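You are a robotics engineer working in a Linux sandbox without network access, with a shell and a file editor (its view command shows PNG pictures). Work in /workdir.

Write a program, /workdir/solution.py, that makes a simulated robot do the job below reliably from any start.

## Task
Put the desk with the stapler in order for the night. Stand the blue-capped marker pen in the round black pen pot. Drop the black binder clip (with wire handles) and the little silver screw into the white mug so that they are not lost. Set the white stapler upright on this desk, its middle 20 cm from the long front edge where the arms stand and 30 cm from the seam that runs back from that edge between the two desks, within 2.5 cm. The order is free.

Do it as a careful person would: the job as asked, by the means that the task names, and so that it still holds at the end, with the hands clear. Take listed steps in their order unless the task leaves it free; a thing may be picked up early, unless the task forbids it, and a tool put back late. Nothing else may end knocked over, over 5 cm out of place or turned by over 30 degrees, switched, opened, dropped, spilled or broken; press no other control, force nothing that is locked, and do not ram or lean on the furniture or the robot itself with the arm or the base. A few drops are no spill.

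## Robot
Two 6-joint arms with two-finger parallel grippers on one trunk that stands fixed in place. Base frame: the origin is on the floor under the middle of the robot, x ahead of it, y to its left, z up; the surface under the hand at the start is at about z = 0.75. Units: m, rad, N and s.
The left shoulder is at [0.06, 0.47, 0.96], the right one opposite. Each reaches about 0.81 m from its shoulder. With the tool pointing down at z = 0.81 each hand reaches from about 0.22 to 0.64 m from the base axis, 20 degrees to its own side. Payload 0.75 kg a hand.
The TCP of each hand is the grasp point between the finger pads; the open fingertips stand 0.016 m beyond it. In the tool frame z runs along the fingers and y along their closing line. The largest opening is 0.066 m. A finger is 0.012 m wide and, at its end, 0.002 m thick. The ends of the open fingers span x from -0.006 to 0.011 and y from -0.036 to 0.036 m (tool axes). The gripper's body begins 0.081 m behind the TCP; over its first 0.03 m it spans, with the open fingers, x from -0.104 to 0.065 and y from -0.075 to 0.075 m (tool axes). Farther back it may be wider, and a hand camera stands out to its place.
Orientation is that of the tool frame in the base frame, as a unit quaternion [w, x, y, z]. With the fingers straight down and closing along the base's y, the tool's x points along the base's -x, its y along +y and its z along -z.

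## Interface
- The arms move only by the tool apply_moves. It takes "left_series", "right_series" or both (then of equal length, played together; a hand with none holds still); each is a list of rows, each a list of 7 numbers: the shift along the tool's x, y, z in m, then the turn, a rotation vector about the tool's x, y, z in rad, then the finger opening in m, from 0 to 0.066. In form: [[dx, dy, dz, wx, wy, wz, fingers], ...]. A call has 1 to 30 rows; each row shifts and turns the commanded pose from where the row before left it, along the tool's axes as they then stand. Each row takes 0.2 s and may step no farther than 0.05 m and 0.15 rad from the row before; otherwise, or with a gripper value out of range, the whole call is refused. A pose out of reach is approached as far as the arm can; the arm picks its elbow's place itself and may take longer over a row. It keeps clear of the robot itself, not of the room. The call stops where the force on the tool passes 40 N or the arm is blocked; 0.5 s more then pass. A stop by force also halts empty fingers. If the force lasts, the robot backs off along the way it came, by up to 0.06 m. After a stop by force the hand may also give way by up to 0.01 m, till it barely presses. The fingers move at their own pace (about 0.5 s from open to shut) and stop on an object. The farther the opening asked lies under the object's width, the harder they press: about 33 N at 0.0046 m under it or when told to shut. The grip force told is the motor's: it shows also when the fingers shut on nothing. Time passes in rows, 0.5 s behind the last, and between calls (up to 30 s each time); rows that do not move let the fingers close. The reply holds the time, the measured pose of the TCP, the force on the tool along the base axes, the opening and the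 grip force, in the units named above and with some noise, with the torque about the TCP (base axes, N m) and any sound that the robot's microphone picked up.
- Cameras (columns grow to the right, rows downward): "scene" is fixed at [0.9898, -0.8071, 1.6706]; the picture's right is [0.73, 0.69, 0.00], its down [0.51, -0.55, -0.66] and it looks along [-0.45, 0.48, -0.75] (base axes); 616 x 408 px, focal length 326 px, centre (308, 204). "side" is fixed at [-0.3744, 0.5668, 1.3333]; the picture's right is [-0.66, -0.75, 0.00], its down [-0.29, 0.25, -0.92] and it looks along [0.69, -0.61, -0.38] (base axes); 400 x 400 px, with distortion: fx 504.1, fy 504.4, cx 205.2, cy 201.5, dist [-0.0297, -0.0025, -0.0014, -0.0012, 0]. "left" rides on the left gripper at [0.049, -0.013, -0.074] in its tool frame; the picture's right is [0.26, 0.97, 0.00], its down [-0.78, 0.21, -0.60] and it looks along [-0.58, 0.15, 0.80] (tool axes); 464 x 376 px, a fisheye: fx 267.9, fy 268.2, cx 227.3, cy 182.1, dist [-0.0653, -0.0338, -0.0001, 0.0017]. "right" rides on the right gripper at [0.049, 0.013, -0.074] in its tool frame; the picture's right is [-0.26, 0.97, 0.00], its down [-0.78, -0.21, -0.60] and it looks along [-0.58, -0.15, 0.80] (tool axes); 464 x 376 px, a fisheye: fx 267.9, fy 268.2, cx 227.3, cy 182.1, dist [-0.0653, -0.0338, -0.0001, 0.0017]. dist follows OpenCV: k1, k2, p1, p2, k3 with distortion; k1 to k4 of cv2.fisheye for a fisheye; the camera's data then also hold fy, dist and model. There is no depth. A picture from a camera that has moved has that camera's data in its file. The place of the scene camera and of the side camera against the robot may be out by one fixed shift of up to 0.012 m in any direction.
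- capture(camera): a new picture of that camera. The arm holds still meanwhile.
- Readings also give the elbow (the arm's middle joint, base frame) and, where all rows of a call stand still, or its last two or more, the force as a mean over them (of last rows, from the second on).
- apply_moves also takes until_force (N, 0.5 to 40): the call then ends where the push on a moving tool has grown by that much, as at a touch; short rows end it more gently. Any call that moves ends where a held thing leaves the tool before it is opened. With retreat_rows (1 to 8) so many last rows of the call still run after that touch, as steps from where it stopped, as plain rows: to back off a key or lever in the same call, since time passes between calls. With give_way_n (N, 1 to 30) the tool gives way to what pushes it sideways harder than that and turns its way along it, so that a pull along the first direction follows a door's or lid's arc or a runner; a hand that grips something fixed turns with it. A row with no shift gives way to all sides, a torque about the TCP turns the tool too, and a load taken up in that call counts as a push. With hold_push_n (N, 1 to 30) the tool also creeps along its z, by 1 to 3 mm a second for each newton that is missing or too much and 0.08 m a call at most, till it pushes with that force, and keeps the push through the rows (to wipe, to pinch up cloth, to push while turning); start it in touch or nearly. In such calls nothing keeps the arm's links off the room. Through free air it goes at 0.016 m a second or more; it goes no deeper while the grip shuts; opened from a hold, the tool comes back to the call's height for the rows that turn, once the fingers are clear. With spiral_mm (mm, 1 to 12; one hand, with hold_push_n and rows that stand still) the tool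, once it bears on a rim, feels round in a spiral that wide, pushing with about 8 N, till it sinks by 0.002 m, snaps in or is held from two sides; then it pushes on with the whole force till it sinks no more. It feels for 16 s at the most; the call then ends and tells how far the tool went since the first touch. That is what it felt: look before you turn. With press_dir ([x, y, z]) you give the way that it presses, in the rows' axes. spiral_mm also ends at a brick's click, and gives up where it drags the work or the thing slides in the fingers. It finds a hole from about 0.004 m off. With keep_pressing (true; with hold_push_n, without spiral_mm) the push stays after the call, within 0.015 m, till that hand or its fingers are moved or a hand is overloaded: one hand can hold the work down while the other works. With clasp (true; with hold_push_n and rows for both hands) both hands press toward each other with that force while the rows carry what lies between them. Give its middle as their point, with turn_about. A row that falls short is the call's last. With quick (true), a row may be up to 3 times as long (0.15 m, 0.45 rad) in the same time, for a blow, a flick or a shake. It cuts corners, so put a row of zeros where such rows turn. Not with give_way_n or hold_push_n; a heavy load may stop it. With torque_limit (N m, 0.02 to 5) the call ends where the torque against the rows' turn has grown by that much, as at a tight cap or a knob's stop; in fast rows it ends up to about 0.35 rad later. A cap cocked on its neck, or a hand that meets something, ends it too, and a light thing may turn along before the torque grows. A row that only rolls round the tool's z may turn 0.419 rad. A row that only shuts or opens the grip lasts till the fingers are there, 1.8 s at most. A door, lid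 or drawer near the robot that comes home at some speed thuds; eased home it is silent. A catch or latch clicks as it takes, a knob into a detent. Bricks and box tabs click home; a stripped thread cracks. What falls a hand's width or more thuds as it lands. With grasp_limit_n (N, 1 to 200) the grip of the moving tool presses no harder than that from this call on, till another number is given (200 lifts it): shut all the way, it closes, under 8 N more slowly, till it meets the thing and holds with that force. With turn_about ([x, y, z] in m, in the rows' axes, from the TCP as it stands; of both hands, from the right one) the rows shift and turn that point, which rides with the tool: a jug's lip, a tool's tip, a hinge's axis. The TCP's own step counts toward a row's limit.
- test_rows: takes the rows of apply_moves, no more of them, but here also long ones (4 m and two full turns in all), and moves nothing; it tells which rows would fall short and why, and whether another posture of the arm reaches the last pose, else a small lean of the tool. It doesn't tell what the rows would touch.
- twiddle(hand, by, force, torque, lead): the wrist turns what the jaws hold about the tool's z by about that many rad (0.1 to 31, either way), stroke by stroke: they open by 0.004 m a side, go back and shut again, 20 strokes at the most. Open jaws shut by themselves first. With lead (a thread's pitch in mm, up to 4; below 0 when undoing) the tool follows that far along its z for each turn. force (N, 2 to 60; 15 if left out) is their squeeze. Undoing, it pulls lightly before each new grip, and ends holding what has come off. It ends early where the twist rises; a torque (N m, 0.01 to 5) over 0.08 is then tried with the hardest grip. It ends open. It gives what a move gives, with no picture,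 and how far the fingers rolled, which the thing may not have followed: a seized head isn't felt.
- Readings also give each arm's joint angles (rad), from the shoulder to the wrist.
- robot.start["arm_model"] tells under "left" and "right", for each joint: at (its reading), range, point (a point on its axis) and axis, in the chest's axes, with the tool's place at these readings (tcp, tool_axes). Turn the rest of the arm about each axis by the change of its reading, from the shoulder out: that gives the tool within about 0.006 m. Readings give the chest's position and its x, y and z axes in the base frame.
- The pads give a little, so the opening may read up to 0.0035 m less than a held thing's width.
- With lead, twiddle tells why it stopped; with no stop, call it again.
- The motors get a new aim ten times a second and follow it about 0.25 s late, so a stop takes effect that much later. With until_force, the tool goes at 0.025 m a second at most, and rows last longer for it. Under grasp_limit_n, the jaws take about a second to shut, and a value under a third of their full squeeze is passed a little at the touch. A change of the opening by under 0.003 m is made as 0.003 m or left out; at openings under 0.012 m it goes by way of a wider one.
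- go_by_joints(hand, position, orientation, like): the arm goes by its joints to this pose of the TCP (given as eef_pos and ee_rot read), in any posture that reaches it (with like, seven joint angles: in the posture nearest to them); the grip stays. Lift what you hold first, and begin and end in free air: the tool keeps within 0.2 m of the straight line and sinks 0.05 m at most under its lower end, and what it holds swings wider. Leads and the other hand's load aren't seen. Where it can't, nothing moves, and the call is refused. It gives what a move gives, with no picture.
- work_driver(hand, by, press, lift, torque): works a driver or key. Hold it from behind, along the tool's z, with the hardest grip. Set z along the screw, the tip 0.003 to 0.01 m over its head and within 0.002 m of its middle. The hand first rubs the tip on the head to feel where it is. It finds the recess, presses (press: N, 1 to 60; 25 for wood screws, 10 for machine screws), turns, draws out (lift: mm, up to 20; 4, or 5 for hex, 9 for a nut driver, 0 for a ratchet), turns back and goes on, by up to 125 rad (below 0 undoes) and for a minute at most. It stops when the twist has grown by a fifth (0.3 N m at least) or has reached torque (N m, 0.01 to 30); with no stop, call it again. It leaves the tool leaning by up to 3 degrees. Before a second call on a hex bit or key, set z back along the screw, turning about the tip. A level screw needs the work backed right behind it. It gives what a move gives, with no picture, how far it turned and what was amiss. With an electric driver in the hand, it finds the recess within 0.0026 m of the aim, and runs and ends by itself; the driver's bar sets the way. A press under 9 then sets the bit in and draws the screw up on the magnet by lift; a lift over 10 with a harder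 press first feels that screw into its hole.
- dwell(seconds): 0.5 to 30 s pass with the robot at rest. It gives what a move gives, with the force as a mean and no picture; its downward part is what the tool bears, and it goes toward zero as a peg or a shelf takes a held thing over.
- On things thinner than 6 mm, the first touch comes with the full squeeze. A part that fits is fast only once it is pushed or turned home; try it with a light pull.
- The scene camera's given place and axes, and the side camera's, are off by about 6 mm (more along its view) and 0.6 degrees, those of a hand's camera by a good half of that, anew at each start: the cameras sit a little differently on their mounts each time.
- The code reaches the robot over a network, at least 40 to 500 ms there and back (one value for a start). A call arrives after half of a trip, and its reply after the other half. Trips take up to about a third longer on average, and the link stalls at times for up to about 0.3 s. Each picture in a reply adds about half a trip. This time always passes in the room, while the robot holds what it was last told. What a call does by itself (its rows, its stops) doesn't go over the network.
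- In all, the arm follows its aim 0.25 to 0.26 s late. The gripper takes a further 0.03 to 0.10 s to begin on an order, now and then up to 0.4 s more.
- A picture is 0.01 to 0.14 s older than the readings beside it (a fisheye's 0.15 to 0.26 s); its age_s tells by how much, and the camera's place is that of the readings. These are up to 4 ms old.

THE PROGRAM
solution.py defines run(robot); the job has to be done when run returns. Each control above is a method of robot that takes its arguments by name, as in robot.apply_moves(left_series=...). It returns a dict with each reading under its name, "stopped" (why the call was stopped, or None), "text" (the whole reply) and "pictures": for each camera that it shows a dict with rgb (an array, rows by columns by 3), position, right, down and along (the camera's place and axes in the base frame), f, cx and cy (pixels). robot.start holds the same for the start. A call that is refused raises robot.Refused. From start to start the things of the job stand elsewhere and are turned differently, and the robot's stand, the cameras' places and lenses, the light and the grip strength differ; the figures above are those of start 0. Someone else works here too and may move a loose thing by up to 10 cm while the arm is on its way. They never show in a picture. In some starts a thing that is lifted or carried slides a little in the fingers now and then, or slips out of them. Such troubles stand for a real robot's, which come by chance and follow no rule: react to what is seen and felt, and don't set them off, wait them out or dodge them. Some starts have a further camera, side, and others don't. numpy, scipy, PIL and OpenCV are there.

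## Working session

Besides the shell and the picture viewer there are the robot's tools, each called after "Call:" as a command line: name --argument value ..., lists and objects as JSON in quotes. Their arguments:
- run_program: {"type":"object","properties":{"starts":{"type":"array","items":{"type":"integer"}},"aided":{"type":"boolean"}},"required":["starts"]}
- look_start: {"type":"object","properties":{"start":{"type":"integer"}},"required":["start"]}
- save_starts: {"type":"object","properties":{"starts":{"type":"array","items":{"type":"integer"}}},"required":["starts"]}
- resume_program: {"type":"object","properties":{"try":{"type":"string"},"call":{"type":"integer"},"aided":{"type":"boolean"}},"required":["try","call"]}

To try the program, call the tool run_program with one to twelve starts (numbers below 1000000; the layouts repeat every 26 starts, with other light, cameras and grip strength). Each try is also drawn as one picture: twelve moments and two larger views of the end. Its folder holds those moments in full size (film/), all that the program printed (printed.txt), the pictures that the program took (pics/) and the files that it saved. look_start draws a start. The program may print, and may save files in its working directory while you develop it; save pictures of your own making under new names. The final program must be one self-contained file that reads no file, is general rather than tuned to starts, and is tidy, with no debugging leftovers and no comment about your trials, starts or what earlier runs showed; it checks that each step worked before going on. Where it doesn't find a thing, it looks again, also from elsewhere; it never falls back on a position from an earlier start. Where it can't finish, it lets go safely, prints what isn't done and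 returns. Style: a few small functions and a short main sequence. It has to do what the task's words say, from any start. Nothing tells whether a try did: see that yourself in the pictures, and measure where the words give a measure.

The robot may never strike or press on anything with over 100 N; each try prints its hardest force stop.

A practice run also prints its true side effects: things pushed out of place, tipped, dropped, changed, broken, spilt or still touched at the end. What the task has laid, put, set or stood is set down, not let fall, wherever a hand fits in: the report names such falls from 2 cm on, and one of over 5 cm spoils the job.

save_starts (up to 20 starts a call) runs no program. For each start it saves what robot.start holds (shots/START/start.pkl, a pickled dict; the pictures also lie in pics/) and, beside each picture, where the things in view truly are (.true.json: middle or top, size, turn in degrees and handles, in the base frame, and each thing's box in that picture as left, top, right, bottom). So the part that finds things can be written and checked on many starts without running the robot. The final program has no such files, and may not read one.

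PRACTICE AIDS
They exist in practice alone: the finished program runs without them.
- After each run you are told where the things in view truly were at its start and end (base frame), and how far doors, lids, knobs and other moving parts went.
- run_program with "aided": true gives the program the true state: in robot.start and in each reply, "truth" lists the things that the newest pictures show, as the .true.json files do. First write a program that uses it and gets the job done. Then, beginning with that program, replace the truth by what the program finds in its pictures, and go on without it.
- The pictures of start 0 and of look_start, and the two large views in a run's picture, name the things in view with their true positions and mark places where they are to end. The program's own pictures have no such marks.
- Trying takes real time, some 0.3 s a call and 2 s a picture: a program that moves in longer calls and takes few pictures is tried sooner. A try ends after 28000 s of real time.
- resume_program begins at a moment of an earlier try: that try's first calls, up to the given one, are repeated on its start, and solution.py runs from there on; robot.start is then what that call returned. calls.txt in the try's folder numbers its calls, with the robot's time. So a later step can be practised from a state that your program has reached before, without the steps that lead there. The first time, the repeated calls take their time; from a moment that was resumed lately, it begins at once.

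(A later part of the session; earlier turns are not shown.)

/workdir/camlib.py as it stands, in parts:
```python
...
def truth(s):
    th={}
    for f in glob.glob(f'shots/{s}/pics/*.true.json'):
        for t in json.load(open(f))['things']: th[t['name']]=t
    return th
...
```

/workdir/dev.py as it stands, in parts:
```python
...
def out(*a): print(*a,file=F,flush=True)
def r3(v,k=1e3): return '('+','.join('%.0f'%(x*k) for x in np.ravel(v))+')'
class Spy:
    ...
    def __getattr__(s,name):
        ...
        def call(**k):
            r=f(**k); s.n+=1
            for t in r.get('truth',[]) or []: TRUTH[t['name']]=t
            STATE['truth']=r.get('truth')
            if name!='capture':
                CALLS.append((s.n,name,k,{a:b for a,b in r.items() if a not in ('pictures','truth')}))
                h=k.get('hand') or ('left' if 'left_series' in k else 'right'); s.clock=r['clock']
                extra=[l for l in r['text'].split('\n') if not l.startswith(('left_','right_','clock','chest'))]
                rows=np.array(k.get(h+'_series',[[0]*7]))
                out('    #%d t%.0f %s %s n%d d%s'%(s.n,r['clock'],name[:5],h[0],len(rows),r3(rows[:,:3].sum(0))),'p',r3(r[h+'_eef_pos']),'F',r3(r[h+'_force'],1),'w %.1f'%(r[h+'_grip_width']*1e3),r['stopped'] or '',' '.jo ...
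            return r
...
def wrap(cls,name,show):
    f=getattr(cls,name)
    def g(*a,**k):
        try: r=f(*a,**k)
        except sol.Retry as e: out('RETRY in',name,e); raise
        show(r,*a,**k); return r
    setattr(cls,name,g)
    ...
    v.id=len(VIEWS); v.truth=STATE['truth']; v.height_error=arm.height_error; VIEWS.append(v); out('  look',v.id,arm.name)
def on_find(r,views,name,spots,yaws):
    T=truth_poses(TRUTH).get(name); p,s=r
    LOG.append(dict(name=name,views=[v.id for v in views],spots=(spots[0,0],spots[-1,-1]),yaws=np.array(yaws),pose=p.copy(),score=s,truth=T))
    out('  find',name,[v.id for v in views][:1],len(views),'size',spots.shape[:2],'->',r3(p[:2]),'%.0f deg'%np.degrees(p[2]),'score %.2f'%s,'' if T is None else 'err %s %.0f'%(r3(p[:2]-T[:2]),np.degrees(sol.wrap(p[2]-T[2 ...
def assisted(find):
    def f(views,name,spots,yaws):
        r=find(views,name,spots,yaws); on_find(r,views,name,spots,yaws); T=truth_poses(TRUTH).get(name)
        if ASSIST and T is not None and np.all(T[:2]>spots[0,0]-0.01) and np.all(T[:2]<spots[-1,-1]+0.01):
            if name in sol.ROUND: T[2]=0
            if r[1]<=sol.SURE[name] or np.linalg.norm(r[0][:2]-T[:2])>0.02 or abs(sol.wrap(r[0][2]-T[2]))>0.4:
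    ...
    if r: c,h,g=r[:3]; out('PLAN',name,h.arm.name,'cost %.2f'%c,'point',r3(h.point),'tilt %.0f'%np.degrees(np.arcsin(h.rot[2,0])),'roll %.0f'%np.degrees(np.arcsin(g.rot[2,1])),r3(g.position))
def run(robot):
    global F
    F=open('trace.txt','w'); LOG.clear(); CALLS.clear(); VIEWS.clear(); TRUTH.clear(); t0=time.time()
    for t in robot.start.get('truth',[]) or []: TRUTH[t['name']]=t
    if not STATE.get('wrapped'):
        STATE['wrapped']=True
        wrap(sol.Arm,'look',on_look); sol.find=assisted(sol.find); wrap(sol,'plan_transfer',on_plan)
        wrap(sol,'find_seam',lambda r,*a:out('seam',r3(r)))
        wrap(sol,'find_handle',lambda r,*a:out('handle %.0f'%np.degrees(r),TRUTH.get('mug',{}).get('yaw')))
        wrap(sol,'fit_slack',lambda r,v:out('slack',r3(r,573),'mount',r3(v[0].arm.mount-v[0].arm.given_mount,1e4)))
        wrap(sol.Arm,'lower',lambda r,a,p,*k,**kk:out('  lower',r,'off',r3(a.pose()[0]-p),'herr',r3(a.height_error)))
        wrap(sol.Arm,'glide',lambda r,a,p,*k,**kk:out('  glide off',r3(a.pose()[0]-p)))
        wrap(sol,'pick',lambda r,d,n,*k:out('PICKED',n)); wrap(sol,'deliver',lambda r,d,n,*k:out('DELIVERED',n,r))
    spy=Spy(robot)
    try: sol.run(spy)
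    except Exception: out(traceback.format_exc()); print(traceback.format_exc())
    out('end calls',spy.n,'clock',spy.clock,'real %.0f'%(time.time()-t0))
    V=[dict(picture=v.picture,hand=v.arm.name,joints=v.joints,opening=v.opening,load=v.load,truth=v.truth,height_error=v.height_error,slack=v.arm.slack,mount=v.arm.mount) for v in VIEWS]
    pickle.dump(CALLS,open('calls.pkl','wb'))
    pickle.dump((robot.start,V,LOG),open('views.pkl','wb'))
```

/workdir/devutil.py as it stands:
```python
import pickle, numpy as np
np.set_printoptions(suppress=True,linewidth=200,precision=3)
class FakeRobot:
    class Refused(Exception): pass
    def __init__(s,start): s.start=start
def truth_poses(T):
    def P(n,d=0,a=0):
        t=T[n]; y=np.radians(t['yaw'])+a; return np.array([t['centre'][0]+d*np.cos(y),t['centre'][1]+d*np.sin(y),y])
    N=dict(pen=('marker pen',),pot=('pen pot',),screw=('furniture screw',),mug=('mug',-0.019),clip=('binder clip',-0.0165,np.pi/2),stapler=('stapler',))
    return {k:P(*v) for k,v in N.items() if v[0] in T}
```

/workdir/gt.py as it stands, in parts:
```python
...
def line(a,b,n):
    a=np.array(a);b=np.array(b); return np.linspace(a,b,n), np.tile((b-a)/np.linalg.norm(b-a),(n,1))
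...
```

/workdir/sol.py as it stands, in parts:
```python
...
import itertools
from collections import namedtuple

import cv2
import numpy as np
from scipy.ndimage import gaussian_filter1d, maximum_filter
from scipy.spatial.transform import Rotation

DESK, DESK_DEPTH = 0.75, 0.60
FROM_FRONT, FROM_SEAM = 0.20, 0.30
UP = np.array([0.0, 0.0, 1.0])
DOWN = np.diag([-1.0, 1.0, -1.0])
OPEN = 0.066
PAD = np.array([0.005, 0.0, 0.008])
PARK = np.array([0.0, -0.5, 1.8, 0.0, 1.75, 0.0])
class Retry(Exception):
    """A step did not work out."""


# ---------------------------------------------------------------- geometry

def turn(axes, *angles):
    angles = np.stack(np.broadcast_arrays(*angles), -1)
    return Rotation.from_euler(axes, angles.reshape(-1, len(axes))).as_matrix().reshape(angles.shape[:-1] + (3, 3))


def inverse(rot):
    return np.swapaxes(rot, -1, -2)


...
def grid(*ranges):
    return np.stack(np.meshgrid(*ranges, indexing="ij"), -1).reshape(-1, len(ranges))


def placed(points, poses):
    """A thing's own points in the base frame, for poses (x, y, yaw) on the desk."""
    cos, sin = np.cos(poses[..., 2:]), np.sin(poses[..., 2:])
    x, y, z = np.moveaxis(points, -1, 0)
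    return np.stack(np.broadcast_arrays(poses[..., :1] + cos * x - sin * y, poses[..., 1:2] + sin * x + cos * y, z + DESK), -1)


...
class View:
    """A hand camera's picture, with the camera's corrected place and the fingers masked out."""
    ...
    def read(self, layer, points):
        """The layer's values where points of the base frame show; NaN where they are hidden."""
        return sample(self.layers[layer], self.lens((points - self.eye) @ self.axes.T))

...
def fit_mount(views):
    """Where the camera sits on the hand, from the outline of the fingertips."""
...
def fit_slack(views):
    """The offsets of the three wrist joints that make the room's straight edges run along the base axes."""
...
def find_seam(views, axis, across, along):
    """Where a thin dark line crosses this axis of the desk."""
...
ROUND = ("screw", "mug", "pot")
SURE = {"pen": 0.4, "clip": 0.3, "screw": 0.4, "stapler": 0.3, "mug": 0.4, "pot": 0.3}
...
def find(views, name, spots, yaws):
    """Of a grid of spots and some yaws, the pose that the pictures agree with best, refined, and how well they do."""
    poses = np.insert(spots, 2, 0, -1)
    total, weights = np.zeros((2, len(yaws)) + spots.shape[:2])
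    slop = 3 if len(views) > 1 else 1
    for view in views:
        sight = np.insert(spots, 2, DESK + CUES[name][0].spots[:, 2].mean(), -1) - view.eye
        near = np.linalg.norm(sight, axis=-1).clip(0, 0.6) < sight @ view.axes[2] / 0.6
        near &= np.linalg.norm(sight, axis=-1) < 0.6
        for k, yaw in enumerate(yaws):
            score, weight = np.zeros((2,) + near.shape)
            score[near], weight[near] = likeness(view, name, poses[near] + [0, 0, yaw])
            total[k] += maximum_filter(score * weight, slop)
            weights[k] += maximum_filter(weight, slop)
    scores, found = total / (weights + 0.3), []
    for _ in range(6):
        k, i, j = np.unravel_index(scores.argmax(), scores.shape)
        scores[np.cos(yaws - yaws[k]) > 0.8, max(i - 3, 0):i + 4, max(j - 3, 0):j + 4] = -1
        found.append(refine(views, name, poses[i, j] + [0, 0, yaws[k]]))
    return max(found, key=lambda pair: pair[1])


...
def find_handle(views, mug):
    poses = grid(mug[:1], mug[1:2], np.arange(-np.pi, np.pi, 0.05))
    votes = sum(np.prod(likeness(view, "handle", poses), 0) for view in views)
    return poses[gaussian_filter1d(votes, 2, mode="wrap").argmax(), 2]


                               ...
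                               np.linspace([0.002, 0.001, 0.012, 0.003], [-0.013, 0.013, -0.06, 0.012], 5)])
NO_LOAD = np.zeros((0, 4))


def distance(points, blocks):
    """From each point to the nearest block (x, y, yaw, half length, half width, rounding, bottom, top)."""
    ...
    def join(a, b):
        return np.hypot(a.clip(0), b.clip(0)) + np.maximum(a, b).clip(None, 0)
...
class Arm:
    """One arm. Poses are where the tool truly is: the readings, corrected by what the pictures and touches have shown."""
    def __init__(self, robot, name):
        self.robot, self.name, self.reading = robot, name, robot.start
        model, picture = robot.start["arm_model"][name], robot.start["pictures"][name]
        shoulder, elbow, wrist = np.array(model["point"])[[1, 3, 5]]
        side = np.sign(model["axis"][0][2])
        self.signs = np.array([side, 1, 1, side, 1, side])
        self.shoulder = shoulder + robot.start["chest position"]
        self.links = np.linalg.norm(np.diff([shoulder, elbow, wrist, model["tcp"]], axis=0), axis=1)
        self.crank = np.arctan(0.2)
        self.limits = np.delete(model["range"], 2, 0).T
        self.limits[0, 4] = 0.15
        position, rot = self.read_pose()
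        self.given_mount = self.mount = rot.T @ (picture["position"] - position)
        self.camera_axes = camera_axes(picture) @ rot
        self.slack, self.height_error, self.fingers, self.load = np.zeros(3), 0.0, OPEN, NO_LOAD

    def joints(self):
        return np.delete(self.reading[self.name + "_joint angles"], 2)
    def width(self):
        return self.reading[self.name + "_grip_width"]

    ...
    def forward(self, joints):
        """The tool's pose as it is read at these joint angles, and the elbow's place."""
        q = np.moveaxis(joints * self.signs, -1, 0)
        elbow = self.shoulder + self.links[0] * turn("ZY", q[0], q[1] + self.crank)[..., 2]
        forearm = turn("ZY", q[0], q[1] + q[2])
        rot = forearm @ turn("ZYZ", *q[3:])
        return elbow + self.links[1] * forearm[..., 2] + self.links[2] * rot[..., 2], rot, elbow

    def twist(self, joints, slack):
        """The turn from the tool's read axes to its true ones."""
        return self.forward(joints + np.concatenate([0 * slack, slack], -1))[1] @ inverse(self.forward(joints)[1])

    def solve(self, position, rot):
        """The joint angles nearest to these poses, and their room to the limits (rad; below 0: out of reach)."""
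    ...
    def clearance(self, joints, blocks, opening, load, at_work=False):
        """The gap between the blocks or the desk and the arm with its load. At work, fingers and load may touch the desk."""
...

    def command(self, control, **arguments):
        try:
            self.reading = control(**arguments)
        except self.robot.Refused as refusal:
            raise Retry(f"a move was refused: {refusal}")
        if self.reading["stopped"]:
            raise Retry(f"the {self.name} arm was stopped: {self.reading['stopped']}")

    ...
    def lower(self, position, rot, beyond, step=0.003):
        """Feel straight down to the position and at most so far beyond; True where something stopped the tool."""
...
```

View /workdir/v/a.png

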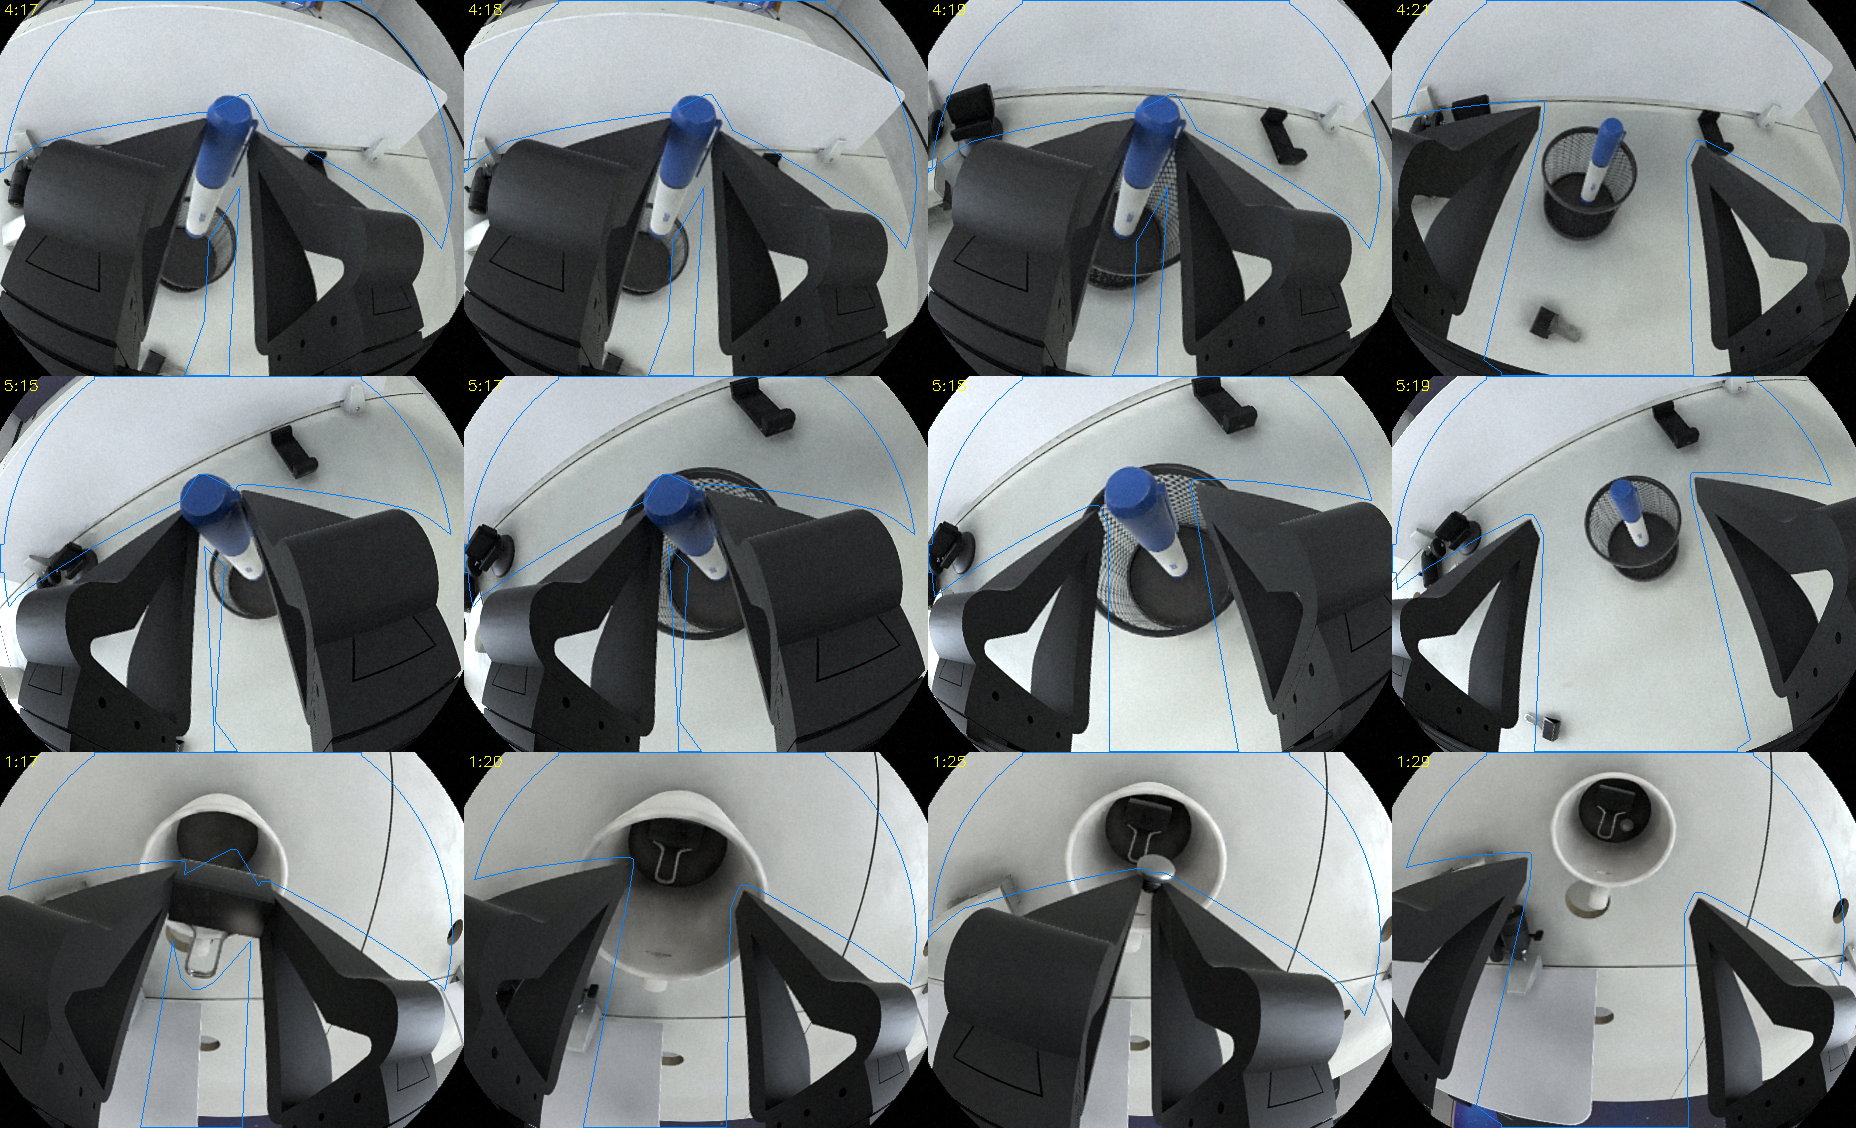

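```bash
cd /workdir && cp sol.py sol_v1.py && python3 - <<'E'
s=open('sol.py').read()
head=s[:s.index('    def command(self, control, **arguments):')]
head=head.replace("DESK, DESK_DEPTH = 0.75, 0.60","DESK, DESK_DEPTH = 0.75, 0.614")
head=head.replace("from scipy.ndimage import gaussian_filter1d, maximum_filter","from scipy.ndimage import gaussian_filter1d, maximum_filter, minimum_filter")
head=head.replace('''    """Of a grid of spots and some yaws, the pose that the pictures agree with best, refined, and how well they do."""''','''    """Of a grid of spots and some yaws, the poses that the pictures agree with best, refined, each with its score."""''')
head=head.replace("    for _ in range(6):\n        k, i, j","    for _ in range(12 if len(views) > 1 else 4):\n        k, i, j")
head=head.replace("    return max(found, key=lambda pair: pair[1])\n","    return found\n")
head=head.replace("NO_LOAD = np.zeros((0, 4))\n","NO_LOAD = np.zeros((0, 4))\nTRAIL = np.array([[-3, -95, -15, -4, -4, -4], [3, -8, 3, 4, 5, 4]]) / 1000\n")
head=head.replace("np.zeros(3), 0.0, OPEN, NO_LOAD\n","np.zeros(3), 0.0, OPEN, NO_LOAD\n        self.aim = self.joints()\n")
tail='''    def line(self, position, rot):
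        """The joint angles along the straight way from here to a pose, and their least room."""
        start, start_rot = self.pose()
        spin = Rotation.from_matrix(start_rot.T @ rot).as_rotvec()
        count = int(min(14, max(np.linalg.norm(position - start) / 0.02, np.linalg.norm(spin) / 0.1))) + 2
        path, room = self.solve(np.linspace(start, position, count), start_rot @ Rotation.from_rotvec(np.linspace(0, spin, count)).as_matrix())
        return path, room.min()

    def aims(self, path):
        """What to aim at to follow a path: a soft joint trails its aim by an angle that depends on its direction."""
        aims, lead = [self.aim], self.aim - path[0]
        for joints, step in zip(path[1:], np.diff(path, axis=0)):
            reach = np.linalg.norm((self.forward(joints)[0] - self.shoulder)[:2])
            lead = (lead + 20 * step).clip(*TRAIL * [1, reach, 1, 1, 1, 1])
            aims.append(joints + lead)
        return np.array(aims)

    def command(self, control, aim, **arguments):
        try:
            self.reading = control(**arguments)
        except self.robot.Refused as refusal:
            raise Retry(f"a move was refused: {refusal}")
        self.aim = self.joints() if self.reading["stopped"] else aim
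        if self.reading["stopped"]:
            raise Retry(f"the {self.name} arm was stopped: {self.reading['stopped']}")

    def grip(self, opening):
        self.fingers = float(min(opening, OPEN))
        self.command(self.robot.apply_moves, self.aim, **{self.name + "_series": [[0] * 6 + [self.fingers]] * 3})

    def reach(self, position, rot):
        """Go straight to a pose; what is still missing."""
        aims = self.aims(self.line(position, rot)[0])
        positions, rots, _ = self.forward(np.insert(aims, range(1, len(aims)), (aims[:-1] + aims[1:]) / 2, 0))
        shifts = np.einsum("nij,ni->nj", rots[:-1], np.diff(positions, axis=0))
        turns = Rotation.from_matrix(inverse(rots[:-1]) @ rots[1:]).as_rotvec()
        self.command(self.robot.apply_moves, aims[-1], **{self.name + "_series": np.c_[shifts, turns, [self.fingers] * len(turns)].tolist()})
        return position - self.pose()[0]

    def glide(self, position, rot, within=0.004):
        """Go straight to a pose, and make up for what the soft joints leave over."""
        bias = np.zeros(3)
        for _ in range(4):
            missing = self.reach(position + bias, rot) - bias
            if np.linalg.norm(missing) < within:
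                break
            bias = (bias + missing).clip(-0.01, 0.01)

    def feel(self, position, rot, step=0.004):
        """Creep straight to a pose; True where something held the tool back on the way."""
        start, bias = self.pose()[0], np.zeros(3)
        length = np.linalg.norm(position - start)
        way = (position - start) / length
        for target in np.linspace(start, position, int(length / step) + 2)[1:]:
            missing = self.reach(target + bias, rot) - bias
            if missing @ way > 0.005:
                self.reach(*self.pose())
                return True
            bias = (bias + 0.4 * (missing - way * (missing @ way))).clip(-0.005, 0.005)
        return False

    def swing(self, goal, blocks):
        """Go by the joints, as low as there is room."""
        ends = np.array([self.joints(), goal])
        positions, rots, _ = self.forward(ends)
        routes = []
        for level in np.arange(0.8, 1.2, 0.04):
            low = positions[:, 2] < level - 0.02
            vias = self.solve(np.c_[positions[:, :2], [level] * 2], self.twist(ends, self.slack) @ rots)[0]
            route = np.array([ends[0], *np.where(low[:, None], vias, ends), ends[1]])
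            rise, across, sink = self.clearance(np.linspace(route[:-1], route[1:], 30, axis=1), blocks, self.width(), self.load)
            gap = min(across.min() - 0.035, rise.min() - min(rise[0], 0.02) + 0.01, sink.min() - min(sink[-1], 0.02) + 0.01)
            routes.append((min(gap, 0), route[1:][[low[0], True, low[1]]]))
        for stop in max(routes, key=lambda pair: pair[0])[1]:
            for aim in self.aims(np.linspace(self.joints(), stop, int(abs(stop - self.joints()).max() / 1.3) + 2))[1:]:
                position, rot, _ = self.forward(aim)
                self.command(self.robot.go_by_joints, aim, hand=self.name, position=position.tolist(), like=np.insert(aim, 2, 0).tolist(),
                             orientation=np.roll(Rotation.from_matrix(rot).as_quat(), 1).tolist())

    def travel(self, position, rot, blocks):
        """Go to a pose: in a straight line where that is clear, else over the top."""
        path, room = self.line(position, rot)
        gaps = self.clearance(path, blocks, self.width(), self.load, at_work=True)
        if room > 0 and abs(np.diff(path, axis=0)).max() < 0.2 and gaps.min() > min(0.035, gaps[0], gaps[-1]) - 0.003:
            self.reach(position, rot)
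        else:
            self.swing(path[-1], blocks)

    def look(self):
        return View(self, self.robot.capture(camera=self.name)["pictures"][self.name])


# ---------------------------------------------------------------- the desk

SURVEY = ((0.28, 0.36, -45), (0.40, 0.20, 0), (0.50, 0.38, -45), (0.50, 0.30, -90), (0.40, 0.40, -135), (0.40, 0.10, -135))
SOLIDS = {"pen": [(0, 0.058, 0, 0.01, 0.02)], "clip": [(0, 0.01, 0.016, 0, 0.017), (0.027, 0.016, 0.006, 0, 0.01)],
          "screw": [(0, 0, 0, 0.008, 0.013)], "stapler": [(0, 0.059, 0.016, 0, 0.06)], "standing pen": [(0, 0, 0, 0.05, 0.135)],
          "pot": [(0, 0, 0, 0.04, 0.098)], "mug": [(0, 0, 0, 0.04, 0.095), (0.05, 0.017, 0, 0.013, 0.085)]}
PLATE = (-0.1, 0, 0, 0.29, 0.6, 0, 0.80, 0.85)
BASES = [(0.06, y, 0, 0, 0, 0.085, 0.85, 1.0) for y in (-0.47, 0.47)]
UNEXPLORED = [(0.5, 0, 0, 0.5, 0.7, 0, DESK, 0.87), (0.8, 0, 0, 0.13, 0.7, 0, DESK, 0.97)]


class Desk:
    """What is known of the desk: its seams and the pose (x, y, yaw) of each thing on it."""

    def __init__(self, robot):
        self.arms = [Arm(robot, name) for name in ("left", "right")]
        self.back, self.seam, self.at = None, None, {}
        self.misses, self.failed_holds = [], []

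    def goal(self):
        return np.array([self.back - DESK_DEPTH + FROM_FRONT, self.seam - FROM_SEAM])

    def blocks(self, *without):
        if self.back is None:
            return [PLATE, *BASES, *UNEXPLORED]
        partition = (self.back - 0.008, self.seam - 0.58, 0, 0.018, 0.41, 0, DESK, 0.975)
        clutter = (self.back, self.seam - 0.60, 0, 0.086, 0.35, 0, DESK, 0.82)
        things = [(*placed(np.array([[x, 0, 0]]), pose)[0, :2], pose[2], length, width, rounding, DESK, DESK + height)
                  for name, pose in self.at.items() if name not in without for x, length, width, rounding, height in SOLIDS[name]]
        return [PLATE, *BASES, partition, clutter, *things]

    def park(self, arm):
        if abs(arm.joints() - PARK).max() > 0.2:
            arm.swing(PARK, self.blocks())

    def use(self, arm):
        """Make way for this arm."""
        self.park(self.arms[1 - self.arms.index(arm)])

    def survey(self, arm, aside=0.0):
        """Pictures of this arm's half of the desk from above."""
        self.use(arm)
        side, views = np.sign(arm.shoulder[1]), []
        for x, y, yaw in SURVEY:
            rot = turn("ZY", side * (np.radians(yaw) - aside * 10), 0.35) @ DOWN
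            arm.swing(arm.solve(np.array([x, side * (y + aside), 1.04]), rot)[0], self.blocks())
            views.append(arm.look())
        return views

    def explore(self, aside):
        """Calibrate both hands, and find the seams and the things."""
        views = []
        for arm in self.arms:
            own = self.survey(arm, aside)
            arm.mount = fit_mount(own)
            for view in own:
                view.place()
            arm.slack = fit_slack(own)
            for view in own:
                view.place()
            views += own
        self.seam = find_seam(views, 1, (0.25, 0.65), (0.25, 0.9))
        self.back = find_seam(views, 0, (0.6, 0.95), (self.seam - 0.15, self.seam + 0.15))
        for name in ("pot", "mug", "stapler", "pen", "clip", "screw"):
            self.locate(name, views)
        self.measure_seams()

    def measure_seams(self):
        """Look at the seams from straight above, where the hand's errors matter least."""
        arm, views = self.arms[0], []
        self.use(arm)
        for x, y, yaw, tilt in ((self.back - 0.04, self.seam, 2.6, 0.7), (self.goal()[0], self.seam - 0.02, -np.pi / 2, 0.3)):
            arm.swing(arm.solve(np.array([x, y, 0.91]), turn("ZY", yaw, tilt) @ DOWN)[0], self.blocks())
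            views.append(arm.look())
        self.seam = find_seam(views, 1, (self.seam - 0.04, self.seam + 0.04), (0.25, self.back))
        self.back = find_seam(views, 0, (self.back - 0.04, self.back + 0.04), (self.seam - 0.12, self.seam + 0.12))

    def locate(self, name, views, near=None):
        """Find a thing in these pictures, anywhere on the desk or near a pose; True if it is there."""
        low, high = ((0.15, -0.45), (self.back - 0.09, self.seam + 0.15)) if near is None else (near[:2] - 0.027, near[:2] + 0.028)
        spots = np.stack(np.meshgrid(*map(np.arange, low, high, [0.003 if name in ROUND else 0.006] * 2), indexing="ij"), -1)
        yaws = np.arange(24) * np.pi / 12 if near is None else near[2] + np.arange(-1, 2) * np.pi / 12
        found = find(views, name, spots, np.zeros(1) if name in ROUND else yaws)
        if near is None:
            found = [(pose, score - self.doubt(name, pose)) for pose, score in found]
        pose, score = max(found, key=lambda pair: pair[1])
        if name == "mug":
            pose[2] = find_handle(views, pose) if near is None else near[2]
        if score > SURE[name]:
            self.at[name] = pose
        return score > SURE[name]

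    def doubt(self, name, pose):
        """What speaks against a find: something else stands there, or the thing was sought there in vain."""
        taken = name in GRIPS and distance(np.r_[pose[:2], DESK + 0.005], self.blocks(name)) < 0
        return taken + sum(0.15 for missed, place in self.misses if missed == name and np.linalg.norm(place[:2] - pose[:2]) < 0.03)

    def sees(self, arm, name):
        """Look whether a thing is where it was, and refine its pose."""
        return self.locate(name, [arm.look()], self.at[name])

    def search(self, name):
        """Look for a thing all over the desk, and again from other places."""
        if name in self.at:
            self.misses.append((name, self.at[name]))
        for aside in (0, 0.05, -0.05):
            if self.locate(name, [view for arm in self.arms for view in self.survey(arm, aside)]):
                return
        self.at.pop(name, None)
        raise Lost(f"the {name} was not found")


# ---------------------------------------------------------------- planning

Grip = namedtuple("Grip", "points opening widths skews rolls home")
GRIPS = {
    "pen": Grip([(0.046, 0, 0.009), (-0.046, 0, 0.009), (0, 0, 0.009)], 0.045, (0.012, 0.024), (0,), (0, -10, 10), "pot"),
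    "screw": Grip([(0, 0, 0.006)], 0.032, (0.003, 0.015), range(-90, 90, 15), (0,), "mug"),
    "clip": Grip([(-0.002, 0, 0.007)], 0.054, (0.025, 0.037), (0, -12, 12), (0, -10, 10), "mug"),
    "stapler": Grip([(-0.010, 0, 0.017)], 0.052, (0.022, 0.037), (0, -8, 8), (0, -8, 8, -16, 16, -22, 22), None),
}
Hold = namedtuple("Hold", "arm point rot")
Move = namedtuple("Move", "cost stops rot planned")


def tip_height(rot, opening):
    """How far the lowest corner of the fingertips lies above the TCP."""
    return (rot[..., 2, :] @ grid((0, 0.01), (-opening / 2, opening / 2), [0.016]).T).min(-1)


def load_of(name, hold):
    """The held thing as balls (x, y, z, radius) in the tool's frame."""
    balls = np.array([[x + along, 0, height / 2, max(width + rounding, 0.4 * height)] for x, length, width, rounding, height in SOLIDS[name]
                      for along in np.linspace(-length, length, 7) * (1 - 0.7 * min(width / (length + 1e-9), 1))])
    return np.c_[(balls[:, :3] - hold.point) @ hold.rot + PAD, balls[:, 3]]


def cheapest(arm, costs, stops, rots, planned, blocks, opening, load=NO_LOAD):
    """Of several ways, each a row of stops with one orientation, the one that costs least and has room; None if none has."""
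    joints, room = arm.solve(stops, rots[:, None])
    able = (room.min(1) > 0) & (np.ptp(joints, axis=1).max(1) < 1)
    if not able.any():
        return None
    gap = arm.clearance(joints[able], blocks, opening, load, at_work=True).min(1)
    costs = costs[able] + 60 * (0.025 - gap).clip(0) + 3 * (0.25 - room[able].min(1)).clip(0)
    costs += np.where(gap < 0, np.inf, 0.03 * abs(joints[able, 0] - arm.joints()).sum(1))
    best = costs.argmin()
    return Move(costs[best], stops[able][best], rots[able][best], planned) if gap[best] >= 0 else None


def plan_grasp(desk, name, pose, hold):
    """The stops: at the thing, just above it, and far enough back to see all of it."""
    grip = GRIPS[name]
    skews, rolls = np.radians(grid(grip.skews, grip.rolls)).T
    rots = turn("ZX", pose[2] + skews, rolls) @ hold.rot
    positions = placed(np.array([hold.point]), pose)[0] - rots @ PAD
    sunk = (DESK + 0.001 - positions[:, 2] - tip_height(rots, grip.opening)).clip(0)
    positions += rots[..., 2] * (sunk / rots[:, 2, 2])[:, None]
    costs = 3 * abs(skews) * (name not in ROUND) + 6 * abs(rolls) + (1 - abs(hold.rot[2, 2])) * (5 if name in ROUND else 2.5)
    stops = np.stack([positions, positions + 0.025 * UP, positions - 0.09 * rots[..., 2]], 1)
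    return cheapest(hold.arm, costs, stops, rots, pose, desk.blocks(name), grip.opening)


def plan_release(desk, name, hold, spot=None):
    """Where to let go of the thing: in its container or on its goal, or on a spot (x, y, yaw) of the desk.

    The stops: at that place, just above it, clear above it, and aside from there, with the place in view."""
    home = GRIPS[name].home if spot is None else None
    place = desk.at[home] if home else np.r_[desk.goal(), 0] if spot is None else spot
    yaws = np.arange(24) * np.pi / 12 if spot is None else spot[2:]
    end = np.sign(hold.point[0])
    if home == "pot":
        pitches, anchor, heights, aside = -end * np.radians([90, 82, 98, 75, 105]), (-end * 0.025, 0, 0.009), (0.05, 0.165, 0.165), 0.07
    elif home == "mug":
        pitches, anchor, aside = np.radians(np.arange(-45, 46, 15)), (0.008 * (name == "clip"), 0, 0), 0.03
        heights = (0.098 if name == "clip" else 0.085, 0.145, 0.145)
    else:
        pitches, anchor, heights, aside = [0], (0, 0, 0), (0, 0.025, 0.1), 0.03
    yaws, pitches = grid(yaws, pitches).T
    turned = turn("ZY", yaws, pitches)
    rots = turned @ hold.rot
    ahead = (rots[..., 0] + rots[..., 2]) * [1, 1, 0]
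    stops = (np.r_[place[:2], DESK] + turned @ (hold.point - anchor) - rots @ PAD)[:, None] + np.outer(heights, UP)
    stops = np.concatenate([stops, stops[:, 2:] - aside * (ahead / np.linalg.norm(ahead, axis=1, keepdims=True))[:, None]], 1)
    costs = {"pot": 5 * abs(np.cos(pitches)) + 2 * (1 + rots[:, 2, 2] - rots[:, 2, 0].clip(None, 0)),
             "mug": 3 * (1 + rots[:, 2, 2]) + 0.3 * abs(pitches), None: 0 * yaws}[home]
    blocks = desk.blocks(name, "mug" if home == "mug" else None)
    return cheapest(hold.arm, costs, stops, rots, place, blocks, GRIPS[name].widths[1] + 0.012, NO_LOAD if home else load_of(name, hold))


def plan_transfer(desk, name, pose, spot=None):
    """The best hold and grasp of a thing at this pose from which the same hand can deliver it; None if there is none."""
    plans, grip = [], GRIPS[name]
    arms = desk.arms[:1] if spot is None and not grip.home else desk.arms
    points = grip.points[:2] if spot is None else grip.points[-1:]
    for arm, point, flip, tilt in itertools.product(arms, points, (0, np.pi), np.radians(np.arange(-48, 49, 8))):
        hold = Hold(arm, np.array(point), turn("ZY", flip, tilt) @ DOWN)
        grasp = plan_grasp(desk, name, pose, hold)
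        release = grasp and plan_release(desk, name, hold, spot)
        if release:
            failures = sum(old.arm is arm and (old.point == point).all() and np.allclose(old.rot, hold.rot, atol=0.2) for old in desk.failed_holds)
            plans.append((grasp.cost + release.cost + 0.5 * failures, hold, grasp))
    return min(plans, key=lambda plan: plan[0])[1:] if plans else None


def plan_route(desk, name):
    """Hold, grasp and a spot to set the thing down for a second grasp; the spot is None where one grasp will do."""
    pose, others = desk.at[name], desk.blocks(name)
    spots = grid(np.arange(0.34, 0.55, 0.1), np.arange(-0.16, 0.25, 0.08), np.arange(4) * np.pi / 2)
    room = distance(placed(np.zeros((1, 3)), spots)[:, 0], others).clip(None, 0.15)
    for spot in [None, *spots[np.argsort(0.1 * abs(spots[:, 1]) - room)[:24]]]:
        plan = plan_transfer(desk, name, pose, spot)
        if plan and (spot is None or plan_transfer(desk, name, spot)):
            return *plan, spot
    raise Retry(f"no way to take the {name}")


def follow(move, pose):
    """A move's stops and orientation for a thing that has turned out to be at this pose."""
    spin = turn("Z", pose[2] - move.planned[2])
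    return np.r_[pose[:2], 0] + (move.stops - np.r_[move.planned[:2], 0]) @ spin.T, spin @ move.rot


def as_planned(move, pose):
    return np.linalg.norm((pose - move.planned)[:2]) < 0.02 and abs(wrap(pose[2] - move.planned[2])) < 0.25


# ---------------------------------------------------------------- handling

def check_held(arm, name):
    low, high = GRIPS[name].widths
    if not low < arm.width() < high:
        raise Retry(f"the {name} is not in the fingers (opening {arm.width():.3f} m)")


def approach(desk, name):
    """Bring a hand near the thing, till the thing is seen where the plan has it."""
    for _ in range(6):
        if name not in desk.at:
            desk.search(name)
        hold, grasp, spot = plan_route(desk, name)
        desk.use(hold.arm)
        hold.arm.travel(grasp.stops[2], grasp.rot, desk.blocks())
        hold.arm.grip(GRIPS[name].opening)
        if not desk.sees(hold.arm, name):
            desk.failed_holds.append(hold)
            desk.search(name)
        elif as_planned(grasp, desk.at[name]):
            return hold, grasp, spot
    raise Retry(f"the {name} is never where it was seen")


def hover(desk, name, arm, grasp):
    """Bring the fingers just above the thing; True if it is seen there."""
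    stops, rot = follow(grasp, desk.at[name])
    if arm.feel(stops[1], rot, 0.006):
        raise Retry(f"something is in the way above the {name}")
    return desk.sees(arm, name)


def touch_desk(arm, position, rot):
    """Lower the open fingers onto the desk, which shows the hand's true height."""
    arm.feel(np.r_[position[:2], DESK - tip_height(rot, arm.fingers) - 0.016], rot)
    position, rot = arm.pose()
    error = arm.height_error + position[2] + tip_height(rot, arm.fingers) - DESK
    if error > 0.011:
        raise Retry("the fingers came down on something")
    arm.height_error = error


def pick(desk, name):
    hold, grasp, spot = approach(desk, name)
    if not hover(desk, name, hold.arm, grasp):
        hold.arm.glide(grasp.stops[2], grasp.rot, 0.01)
        hold, grasp, spot = approach(desk, name)
        hover(desk, name, hold.arm, grasp)
    arm = hold.arm
    desk.failed_holds.append(hold)
    for _ in range(3):
        stops, rot = follow(grasp, desk.at[name])
        arm.glide(stops[1], rot)
        touch_desk(arm, stops[0], rot)
        desk.sees(arm, name)
        stops, rot = follow(grasp, desk.at[name])
        if np.linalg.norm((stops[0] - arm.pose()[0])[:2]) < 0.005:
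            break
    arm.glide(stops[0], rot)
    arm.grip(0)
    desk.misses.append((name, desk.at[name]))
    check_held(arm, name)
    arm.load = load_of(name, hold)
    desk.misses.pop()
    origin = desk.at.pop(name)
    arm.glide(stops[1], rot)
    check_held(arm, name)
    return hold, origin, spot


def let_go(arm, name, stops, rot):
    """Lower the held thing along the stops of a release, open the fingers and go to where it can be seen."""
    arm.glide(stops[1], rot)
    arm.feel(stops[0] - UP * (0 if stops[0][2] > DESK + 0.06 and name != "pen" else 0.02), rot)
    check_held(arm, name)
    if arm.pose()[0][2] > stops[0][2] + 0.025:
        arm.glide(stops[1], rot)
        raise Retry(f"the {name} met something on its way down")
    arm.load = NO_LOAD
    arm.grip(arm.width() + (0.02 if name == "pen" else 0.012))
    arm.glide(stops[2], rot, 0.01)
    arm.glide(stops[3], rot)


def set_down(desk, name, hold, spot):
    """Set the held thing on a spot of the desk, or on its goal; True if it is seen there."""
    release = plan_release(desk, name, hold, spot)
    if not release:
        raise Retry(f"no room to set the {name} down")
    hold.arm.travel(release.stops[1], release.rot, desk.blocks())
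    let_go(hold.arm, name, release.stops, release.rot)
    along = release.rot @ hold.rot[0]
    desk.at[name] = np.r_[release.planned[:2], np.arctan2(along[1], along[0])]
    hold.arm.grip(OPEN)
    return desk.sees(hold.arm, name) and np.linalg.norm((desk.at[name] - release.planned)[:2]) < 0.01


def inside(desk, arm, home):
    """A small map of what shows in a container; None if the container is not where it was."""
    view = arm.look()
    if not desk.locate(home, [view], desk.at[home]):
        return None
    layer, height, radius = {"mug": ("grey", 0.01, 0.04), "pot": ("blue", 0.11, 0.065)}[home]
    points = np.insert(grid(*[np.linspace(-radius, radius, 81)] * 2), 2, height, 1)
    return view.read(layer, placed(points, desk.at[home] * [1, 1, 0])).reshape(81, 81)


def something_new(before, after):
    high, low = maximum_filter(np.nan_to_num(before, nan=np.inf), 7), minimum_filter(np.nan_to_num(before, nan=-np.inf), 7)
    return np.sum((after > high + 0.3) | (after < low - 0.3))


def put_in(desk, name, hold):
    """Put the held thing into its container; True if it is seen there."""
    arm, home = hold.arm, GRIPS[name].home
    for _ in range(4):
        release = plan_release(desk, name, hold)
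        if not release:
            raise Retry(f"this hand cannot reach the {home}")
        desk.use(arm)
        arm.travel(release.stops[3], release.rot, desk.blocks())
        check_held(arm, name)
        before = inside(desk, arm, home)
        if before is None:
            desk.search(home)
        elif as_planned(release, desk.at[home]):
            break
    else:
        raise Retry(f"the {home} is never where it was seen")
    let_go(arm, name, *follow(release, desk.at[home]))
    if home == "pot":
        desk.at["standing pen"] = desk.at[home]
    arm.grip(OPEN)
    after = inside(desk, arm, home)
    return after is not None and something_new(before, after) > 10


def back_off(desk, name, hold, origin):
    """After a trouble: put back what is still held, and lift the open hands clear."""
    for arm in desk.arms:
        with suppress(Retry):
            if len(arm.load):
                check_held(arm, name)
                set_down(desk, name, hold, origin)
        with suppress(Retry):
            position, rot = arm.pose()
            if len(arm.load) and arm.width() > 0.003:
                arm.feel(np.r_[position[:2], DESK], rot, 0.006)
        with suppress(Retry):
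            arm.load = NO_LOAD
            position, rot = arm.pose()
            if position[2] < 0.9:
                arm.grip(arm.width() + 0.012)
                arm.reach(position + 0.07 * UP, rot)
            arm.grip(OPEN)


def put_away(desk, name):
    """Bring one thing to its place, with several attempts; True once it is seen there."""
    desk.failed_holds = []
    for _ in range(8):
        hold = origin = None
        try:
            for home in filter(None, [GRIPS[name].home]):
                if home not in desk.at:
                    desk.search(home)
            hold, origin, spot = pick(desk, name)
            if spot is not None:
                set_down(desk, name, hold, spot)
            elif put_in(desk, name, hold) if GRIPS[name].home else set_down(desk, name, hold, None):
                return True
        except Retry as trouble:
            print(trouble)
            back_off(desk, name, hold, origin)
            if isinstance(trouble, Lost):
                break
    return False


def run(robot):
    desk = Desk(robot)
    undone = list(GRIPS)
    for aside in (0, 0.05, -0.05):
        with suppress(Retry):
            desk.explore(aside)
            undone = [name for name in GRIPS if not put_away(desk, name)]
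            break
    for arm in desk.arms:
        with suppress(Retry):
            desk.park(arm)
    for name in undone:
        print(f"Not done: the {name} was not seen in its place.")
'''
head=head.replace('from collections import namedtuple\n','from collections import namedtuple\nfrom contextlib import suppress\n')
head=head.replace('''    """A step did not work out."""
''','''    """A step did not work out."""


class Lost(Retry):
    """A thing was not found anywhere."""
''')
open('sol.py','w').write(head+tail)

d=open('dev.py').read()
a=d.index('def on_find'); b=d.index('def run(robot)')
d=d[:a]+'''def on_find(r,views,name,spots,yaws):
    T=truth_poses(TRUTH).get(name); r=sorted(r,key=lambda a:-a[1]); p,s=r[0]
    LOG.append(dict(name=name,views=[v.id for v in views],spots=(spots[0,0],spots[-1,-1]),yaws=np.array(yaws),pose=p.copy(),score=s,truth=T))
    other=max([b for a,b in r if np.linalg.norm((a-p)[:2])>0.03],default=0)
    out('  find',name,views[0].id,len(views),'->',r3(p[:2]),'%.0f deg'%np.degrees(p[2]),'score %.2f'%s,'next %.2f'%other if len(views)>1 else '','' if T is None else 'err %s %.0f'%(r3(p[:2]-T[:2]),0 if name in sol.ROUND else np.degrees(sol.wrap(p[2]-T[2]))))
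def on_plan(r,desk,name,*a,**k):
    h,g,spot=r; out('PLAN',name,h.arm.name,'cost %.2f'%g.cost,'point',r3(h.point),'tilt %.0f'%np.degrees(np.arcsin(h.rot[2,0])),'roll %.0f'%np.degrees(np.arcsin(g.rot[2,1])),r3(g.stops[0]),spot)
def on_reach(r,a,p,rot): out('    # miss',r3(r,1e4))
'''+d[b:]
a=d.index("        wrap(sol.Arm,'look'"); b=d.index("    spy=Spy")
d=d[:a]+'''        wrap(sol.Arm,'look',on_look); wrap(sol,'find',on_find); wrap(sol,'plan_route',on_plan); wrap(sol.Arm,'reach',on_reach)
        wrap(sol,'find_seam',lambda r,*a:out('seam',r3(r)))
        wrap(sol,'find_handle',lambda r,*a:out('handle %.0f'%np.degrees(r),TRUTH.get('mug',{}).get('yaw')))
        wrap(sol,'fit_slack',lambda r,v:out('slack',r3(r,573),'mount',r3(v[0].arm.mount-v[0].arm.given_mount,1e4)))
        wrap(sol.Arm,'feel',lambda r,a,p,*k,**kk:out('  feel',r,'off',r3(a.pose()[0]-p),'herr',r3(a.height_error)))
        wrap(sol.Arm,'glide',lambda r,a,p,*k,**kk:out('  glide off',r3(a.pose()[0]-p)))
        wrap(sol.Arm,'swing',lambda r,a,*k,**kk:out('  swung to',r3(a.pose()[0])))
        wrap(sol,'something_new',lambda r,*k:out('  new',r))
        wrap(sol,'back_off',lambda r,*k:out('BACKED OFF'))
        wrap(sol,'pick',lambda r,d,n,*k:out('PICKED',n,'w %.1f'%(r[0].arm.width()*1e3)))
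        for f in ('put_in','set_down','put_away'): wrap(sol,f,lambda r,d,n,*k,f=f:out(f.upper(),n,r))
'''+d[b:]
d=d.replace("if name=='apply_moves' and len(' '.join(extra))>90 else ''","if extra and (name=='apply_moves' and len(' '.join(extra))>90 or 'sound' in r['text'].lower()) else ''")
open('dev.py','w').write(d)
E
cat t8.py
```

```text
from devutil import *
import camlib,time,sys
from sol import *
for s in range(13):
    st=camlib.start(s); T=camlib.truth(s); d=Desk(FakeRobot(st)); d.at=truth_poses(T); t=T.get('front right desk')
    d.back,d.seam=(t['top'][0]+0.31,t['top'][1]+0.6) if t else (0.75,0.45)
    out=[]
    for n in ('pen','clip','screw','stapler'):
        t0=time.time(); p=plan_transfer(d,n,d.at[n])
        if p is None: out.append(f'{n} NONE'); d.at.pop(n); continue
        c,h,g=p; r=plan_release(d,n,h)[0]
        out.append('%s %s c%.1f+%.1f tilt %d/%d roll %d (%.1fs)'%(n,h.arm.name[0],g.cost,r.cost,np.degrees(np.arcsin(h.rot[2,0])),np.degrees(np.arccos(-r.rot[2,2])),np.degrees(np.arcsin(g.rot[2,1])),time.time()-t0)); d.at.pop(n)
    print(s,round(d.back,2),round(d.seam,2),' | '.join(out))
```

```bash
cd /workdir && cat > t8.py <<'E'
from devutil import *
import camlib,time,sys
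from sol import *
def desk_of(s):
    st=camlib.start(s); T=camlib.truth(s); d=Desk(FakeRobot(st)); d.at=truth_poses(T); t=T.get('front right desk')
    d.back,d.seam=(t['top'][0]+0.324,t['top'][1]+0.6) if t else (0.764,0.45)
    return d
if __name__=='__main__':
  for s in range(13):
    d=desk_of(s); out=[]
    for n in GRIPS:
        t0=time.time()
        try: h,g,spot=plan_route(d,n)
        except Retry: out.append(f'{n} NONE'); d.at.pop(n); continue
        r=plan_release(d,n,h,spot)
        out.append('%s %s c%.1f+%.1f tilt %d/%d roll %d %s(%.1fs)'%(n,h.arm.name[0],g.cost,r.cost,np.degrees(np.arcsin(h.rot[2,0])),np.degrees(np.arccos(-r.rot[2,2])),np.degrees(np.arcsin(g.rot[2,1])),'' if spot is None else spot,time.time()-t0)); d.at.pop(n)
        if n=='pen': d.at['standing pen']=d.at['pot']
    print(s,round(d.back,2),round(d.seam,2),' | '.join(out))
E
python3 t8.py
```

```text
0 0.71 0.4 pen r c0.3+1.8 tilt -24/65 roll 0 (0.7s) | screw l c0.1+0.0 tilt 0/0 roll 0 (0.6s) | clip l c1.8+0.2 tilt 32/1 roll 0 (0.4s) | stapler l c2.5+0.2 tilt 32/31 roll 0 (0.1s)
1 0.76 0.45 pen l c1.2+2.1 tilt -32/57 roll 0 (0.5s) | screw l c0.1+0.1 tilt 0/0 roll 0 (0.6s) | clip l c0.1+0.1 tilt 0/0 roll 0 (0.4s) | stapler l c1.9+0.1 tilt -32/31 roll 0 (0.1s)
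2 0.81 0.45 pen r c0.5+2.8 tilt -8/81 roll 0 (0.5s) | screw l c0.1+0.1 tilt 0/0 roll 0 (0.6s) | clip l c1.0+0.2 tilt 32/1 roll 0 (0.3s) | stapler l c2.1+0.1 tilt 32/31 roll -8 (0.1s)
3 0.76 0.5 pen l c0.4+1.9 tilt -24/65 roll 0 (0.6s) | screw l c0.1+0.1 tilt 0/0 roll 0 (0.6s) | clip l c0.2+0.1 tilt -16/0 roll 0 (0.3s) | stapler l c1.4+0.1 tilt 24/23 roll 0 (0.1s)
4 0.76 0.5 pen l c0.7+1.9 tilt -32/58 roll 0 (0.4s) | screw l c0.3+0.1 tilt 16/0 roll 0 (0.6s) | clip l c1.3+0.1 tilt 8/8 roll -9 (0.6s) | stapler l c1.8+0.1 tilt 24/23 roll 0 (0.1s)
5 0.76 0.45 pen r c0.8+1.4 tilt -40/49 roll 0 (0.4s) | screw l c0.1+0.1 tilt 0/0 roll 0 (0.6s) | clip l c0.1+0.1 tilt 8/8 roll 0 (0.6s) | stapler l c2.0+0.1 tilt 32/31 roll 0 (0.1s)
6 0.71 0.45 pen r c0.7+1.4 tilt -40/49 roll 0 (0.5s) | screw l c2.6+0.2 tilt -24/8 roll 0 (0.2s) | clip l c0.1+0.1 tilt 0/0 roll 0 (0.6s) | stapler l c1.2+0.1 tilt 24/23 roll 0 (0.1s)
7 0.76 0.5 pen l c0.3+2.2 tilt -24/65 roll 0 (0.5s) | screw l c0.9+0.1 tilt -16/0 roll 0 (0.3s) | clip l c0.1+0.1 tilt 0/0 roll 0 (0.5s) | stapler l c1.2+0.1 tilt 24/23 roll 0 (0.1s)
8 0.76 0.45 pen r c0.2+2.2 tilt -16/73 roll 0 (0.6s) | screw l c0.1+0.1 tilt 0/0 roll 0 (0.7s) | clip l c0.5+0.2 tilt 24/8 roll 0 (0.3s) | stapler l c2.9+0.1 tilt 32/31 roll 0 (0.1s)
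9 0.81 0.45 pen r c0.6+1.6 tilt -32/57 roll 0 (0.5s) | screw l c0.1+0.1 tilt 0/0 roll 0 (0.6s) | clip l c1.7+0.2 tilt 32/1 roll 0 (0.3s) | stapler l c3.5+0.1 tilt 32/31 roll -22 (0.1s)
10 0.71 0.45 pen r c1.4+1.6 tilt -32/57 roll 0 (0.5s) | screw l c0.1+0.1 tilt 0/0 roll 0 (0.6s) | clip l c1.1+0.2 tilt 24/8 roll 0 (0.3s) | stapler l c1.2+0.1 tilt -8/8 roll 0 (0.1s)
11 0.76 0.45 pen r c0.6+1.7 tilt -32/58 roll 0 (0.3s) | screw l c0.5+0.2 tilt 24/8 roll 0 (0.6s) | clip l c0.1+0.1 tilt -8/8 roll 0 (0.4s) | stapler l c1.9+0.0 tilt 24/23 roll 0 (0.1s)
12 0.76 0.45 pen l c2.1+2.4 tilt -24/65 roll -10 (0.3s) | screw l c0.1+0.1 tilt 0/0 roll 0 (0.6s) | clip l c0.1+0.1 tilt 0/0 roll 0 (0.6s) | stapler l c2.6+0.1 tilt 32/31 roll -8 (0.1s)/workdir/sol.py:649: RuntimeWarning: invalid value encountered in divide
  stops = np.concatenate([stops, stops[:, 2:] - aside * (ahead / np.linalg.norm(ahead, axis=1, keepdims=True))[:, None]], 1)
```

```bash
cd /workdir && python3 - <<'E'
s=open('sol.py').read()
s=s.replace("stops[:, 2:] - aside * (ahead / np.linalg.norm(ahead, axis=1, keepdims=True))[:, None]]","stops[:, 2:] - aside * ahead[:, None]]").replace("(0.05, 0.165, 0.165), 0.07","(0.05, 0.165, 0.165), 0.06")
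open('sol.py','w').write(s)
E
cat > tr.sh <<'E'
#!/bin/bash
for r in "$@"; do echo "== $r"; grep -v '^    #' runs/$r/trace.txt | grep -v '  look\|glide\|swung' | cut -c1-140; done
E
chmod +x tr.sh; wc -l sol.py
```

```text
885 sol.py
```

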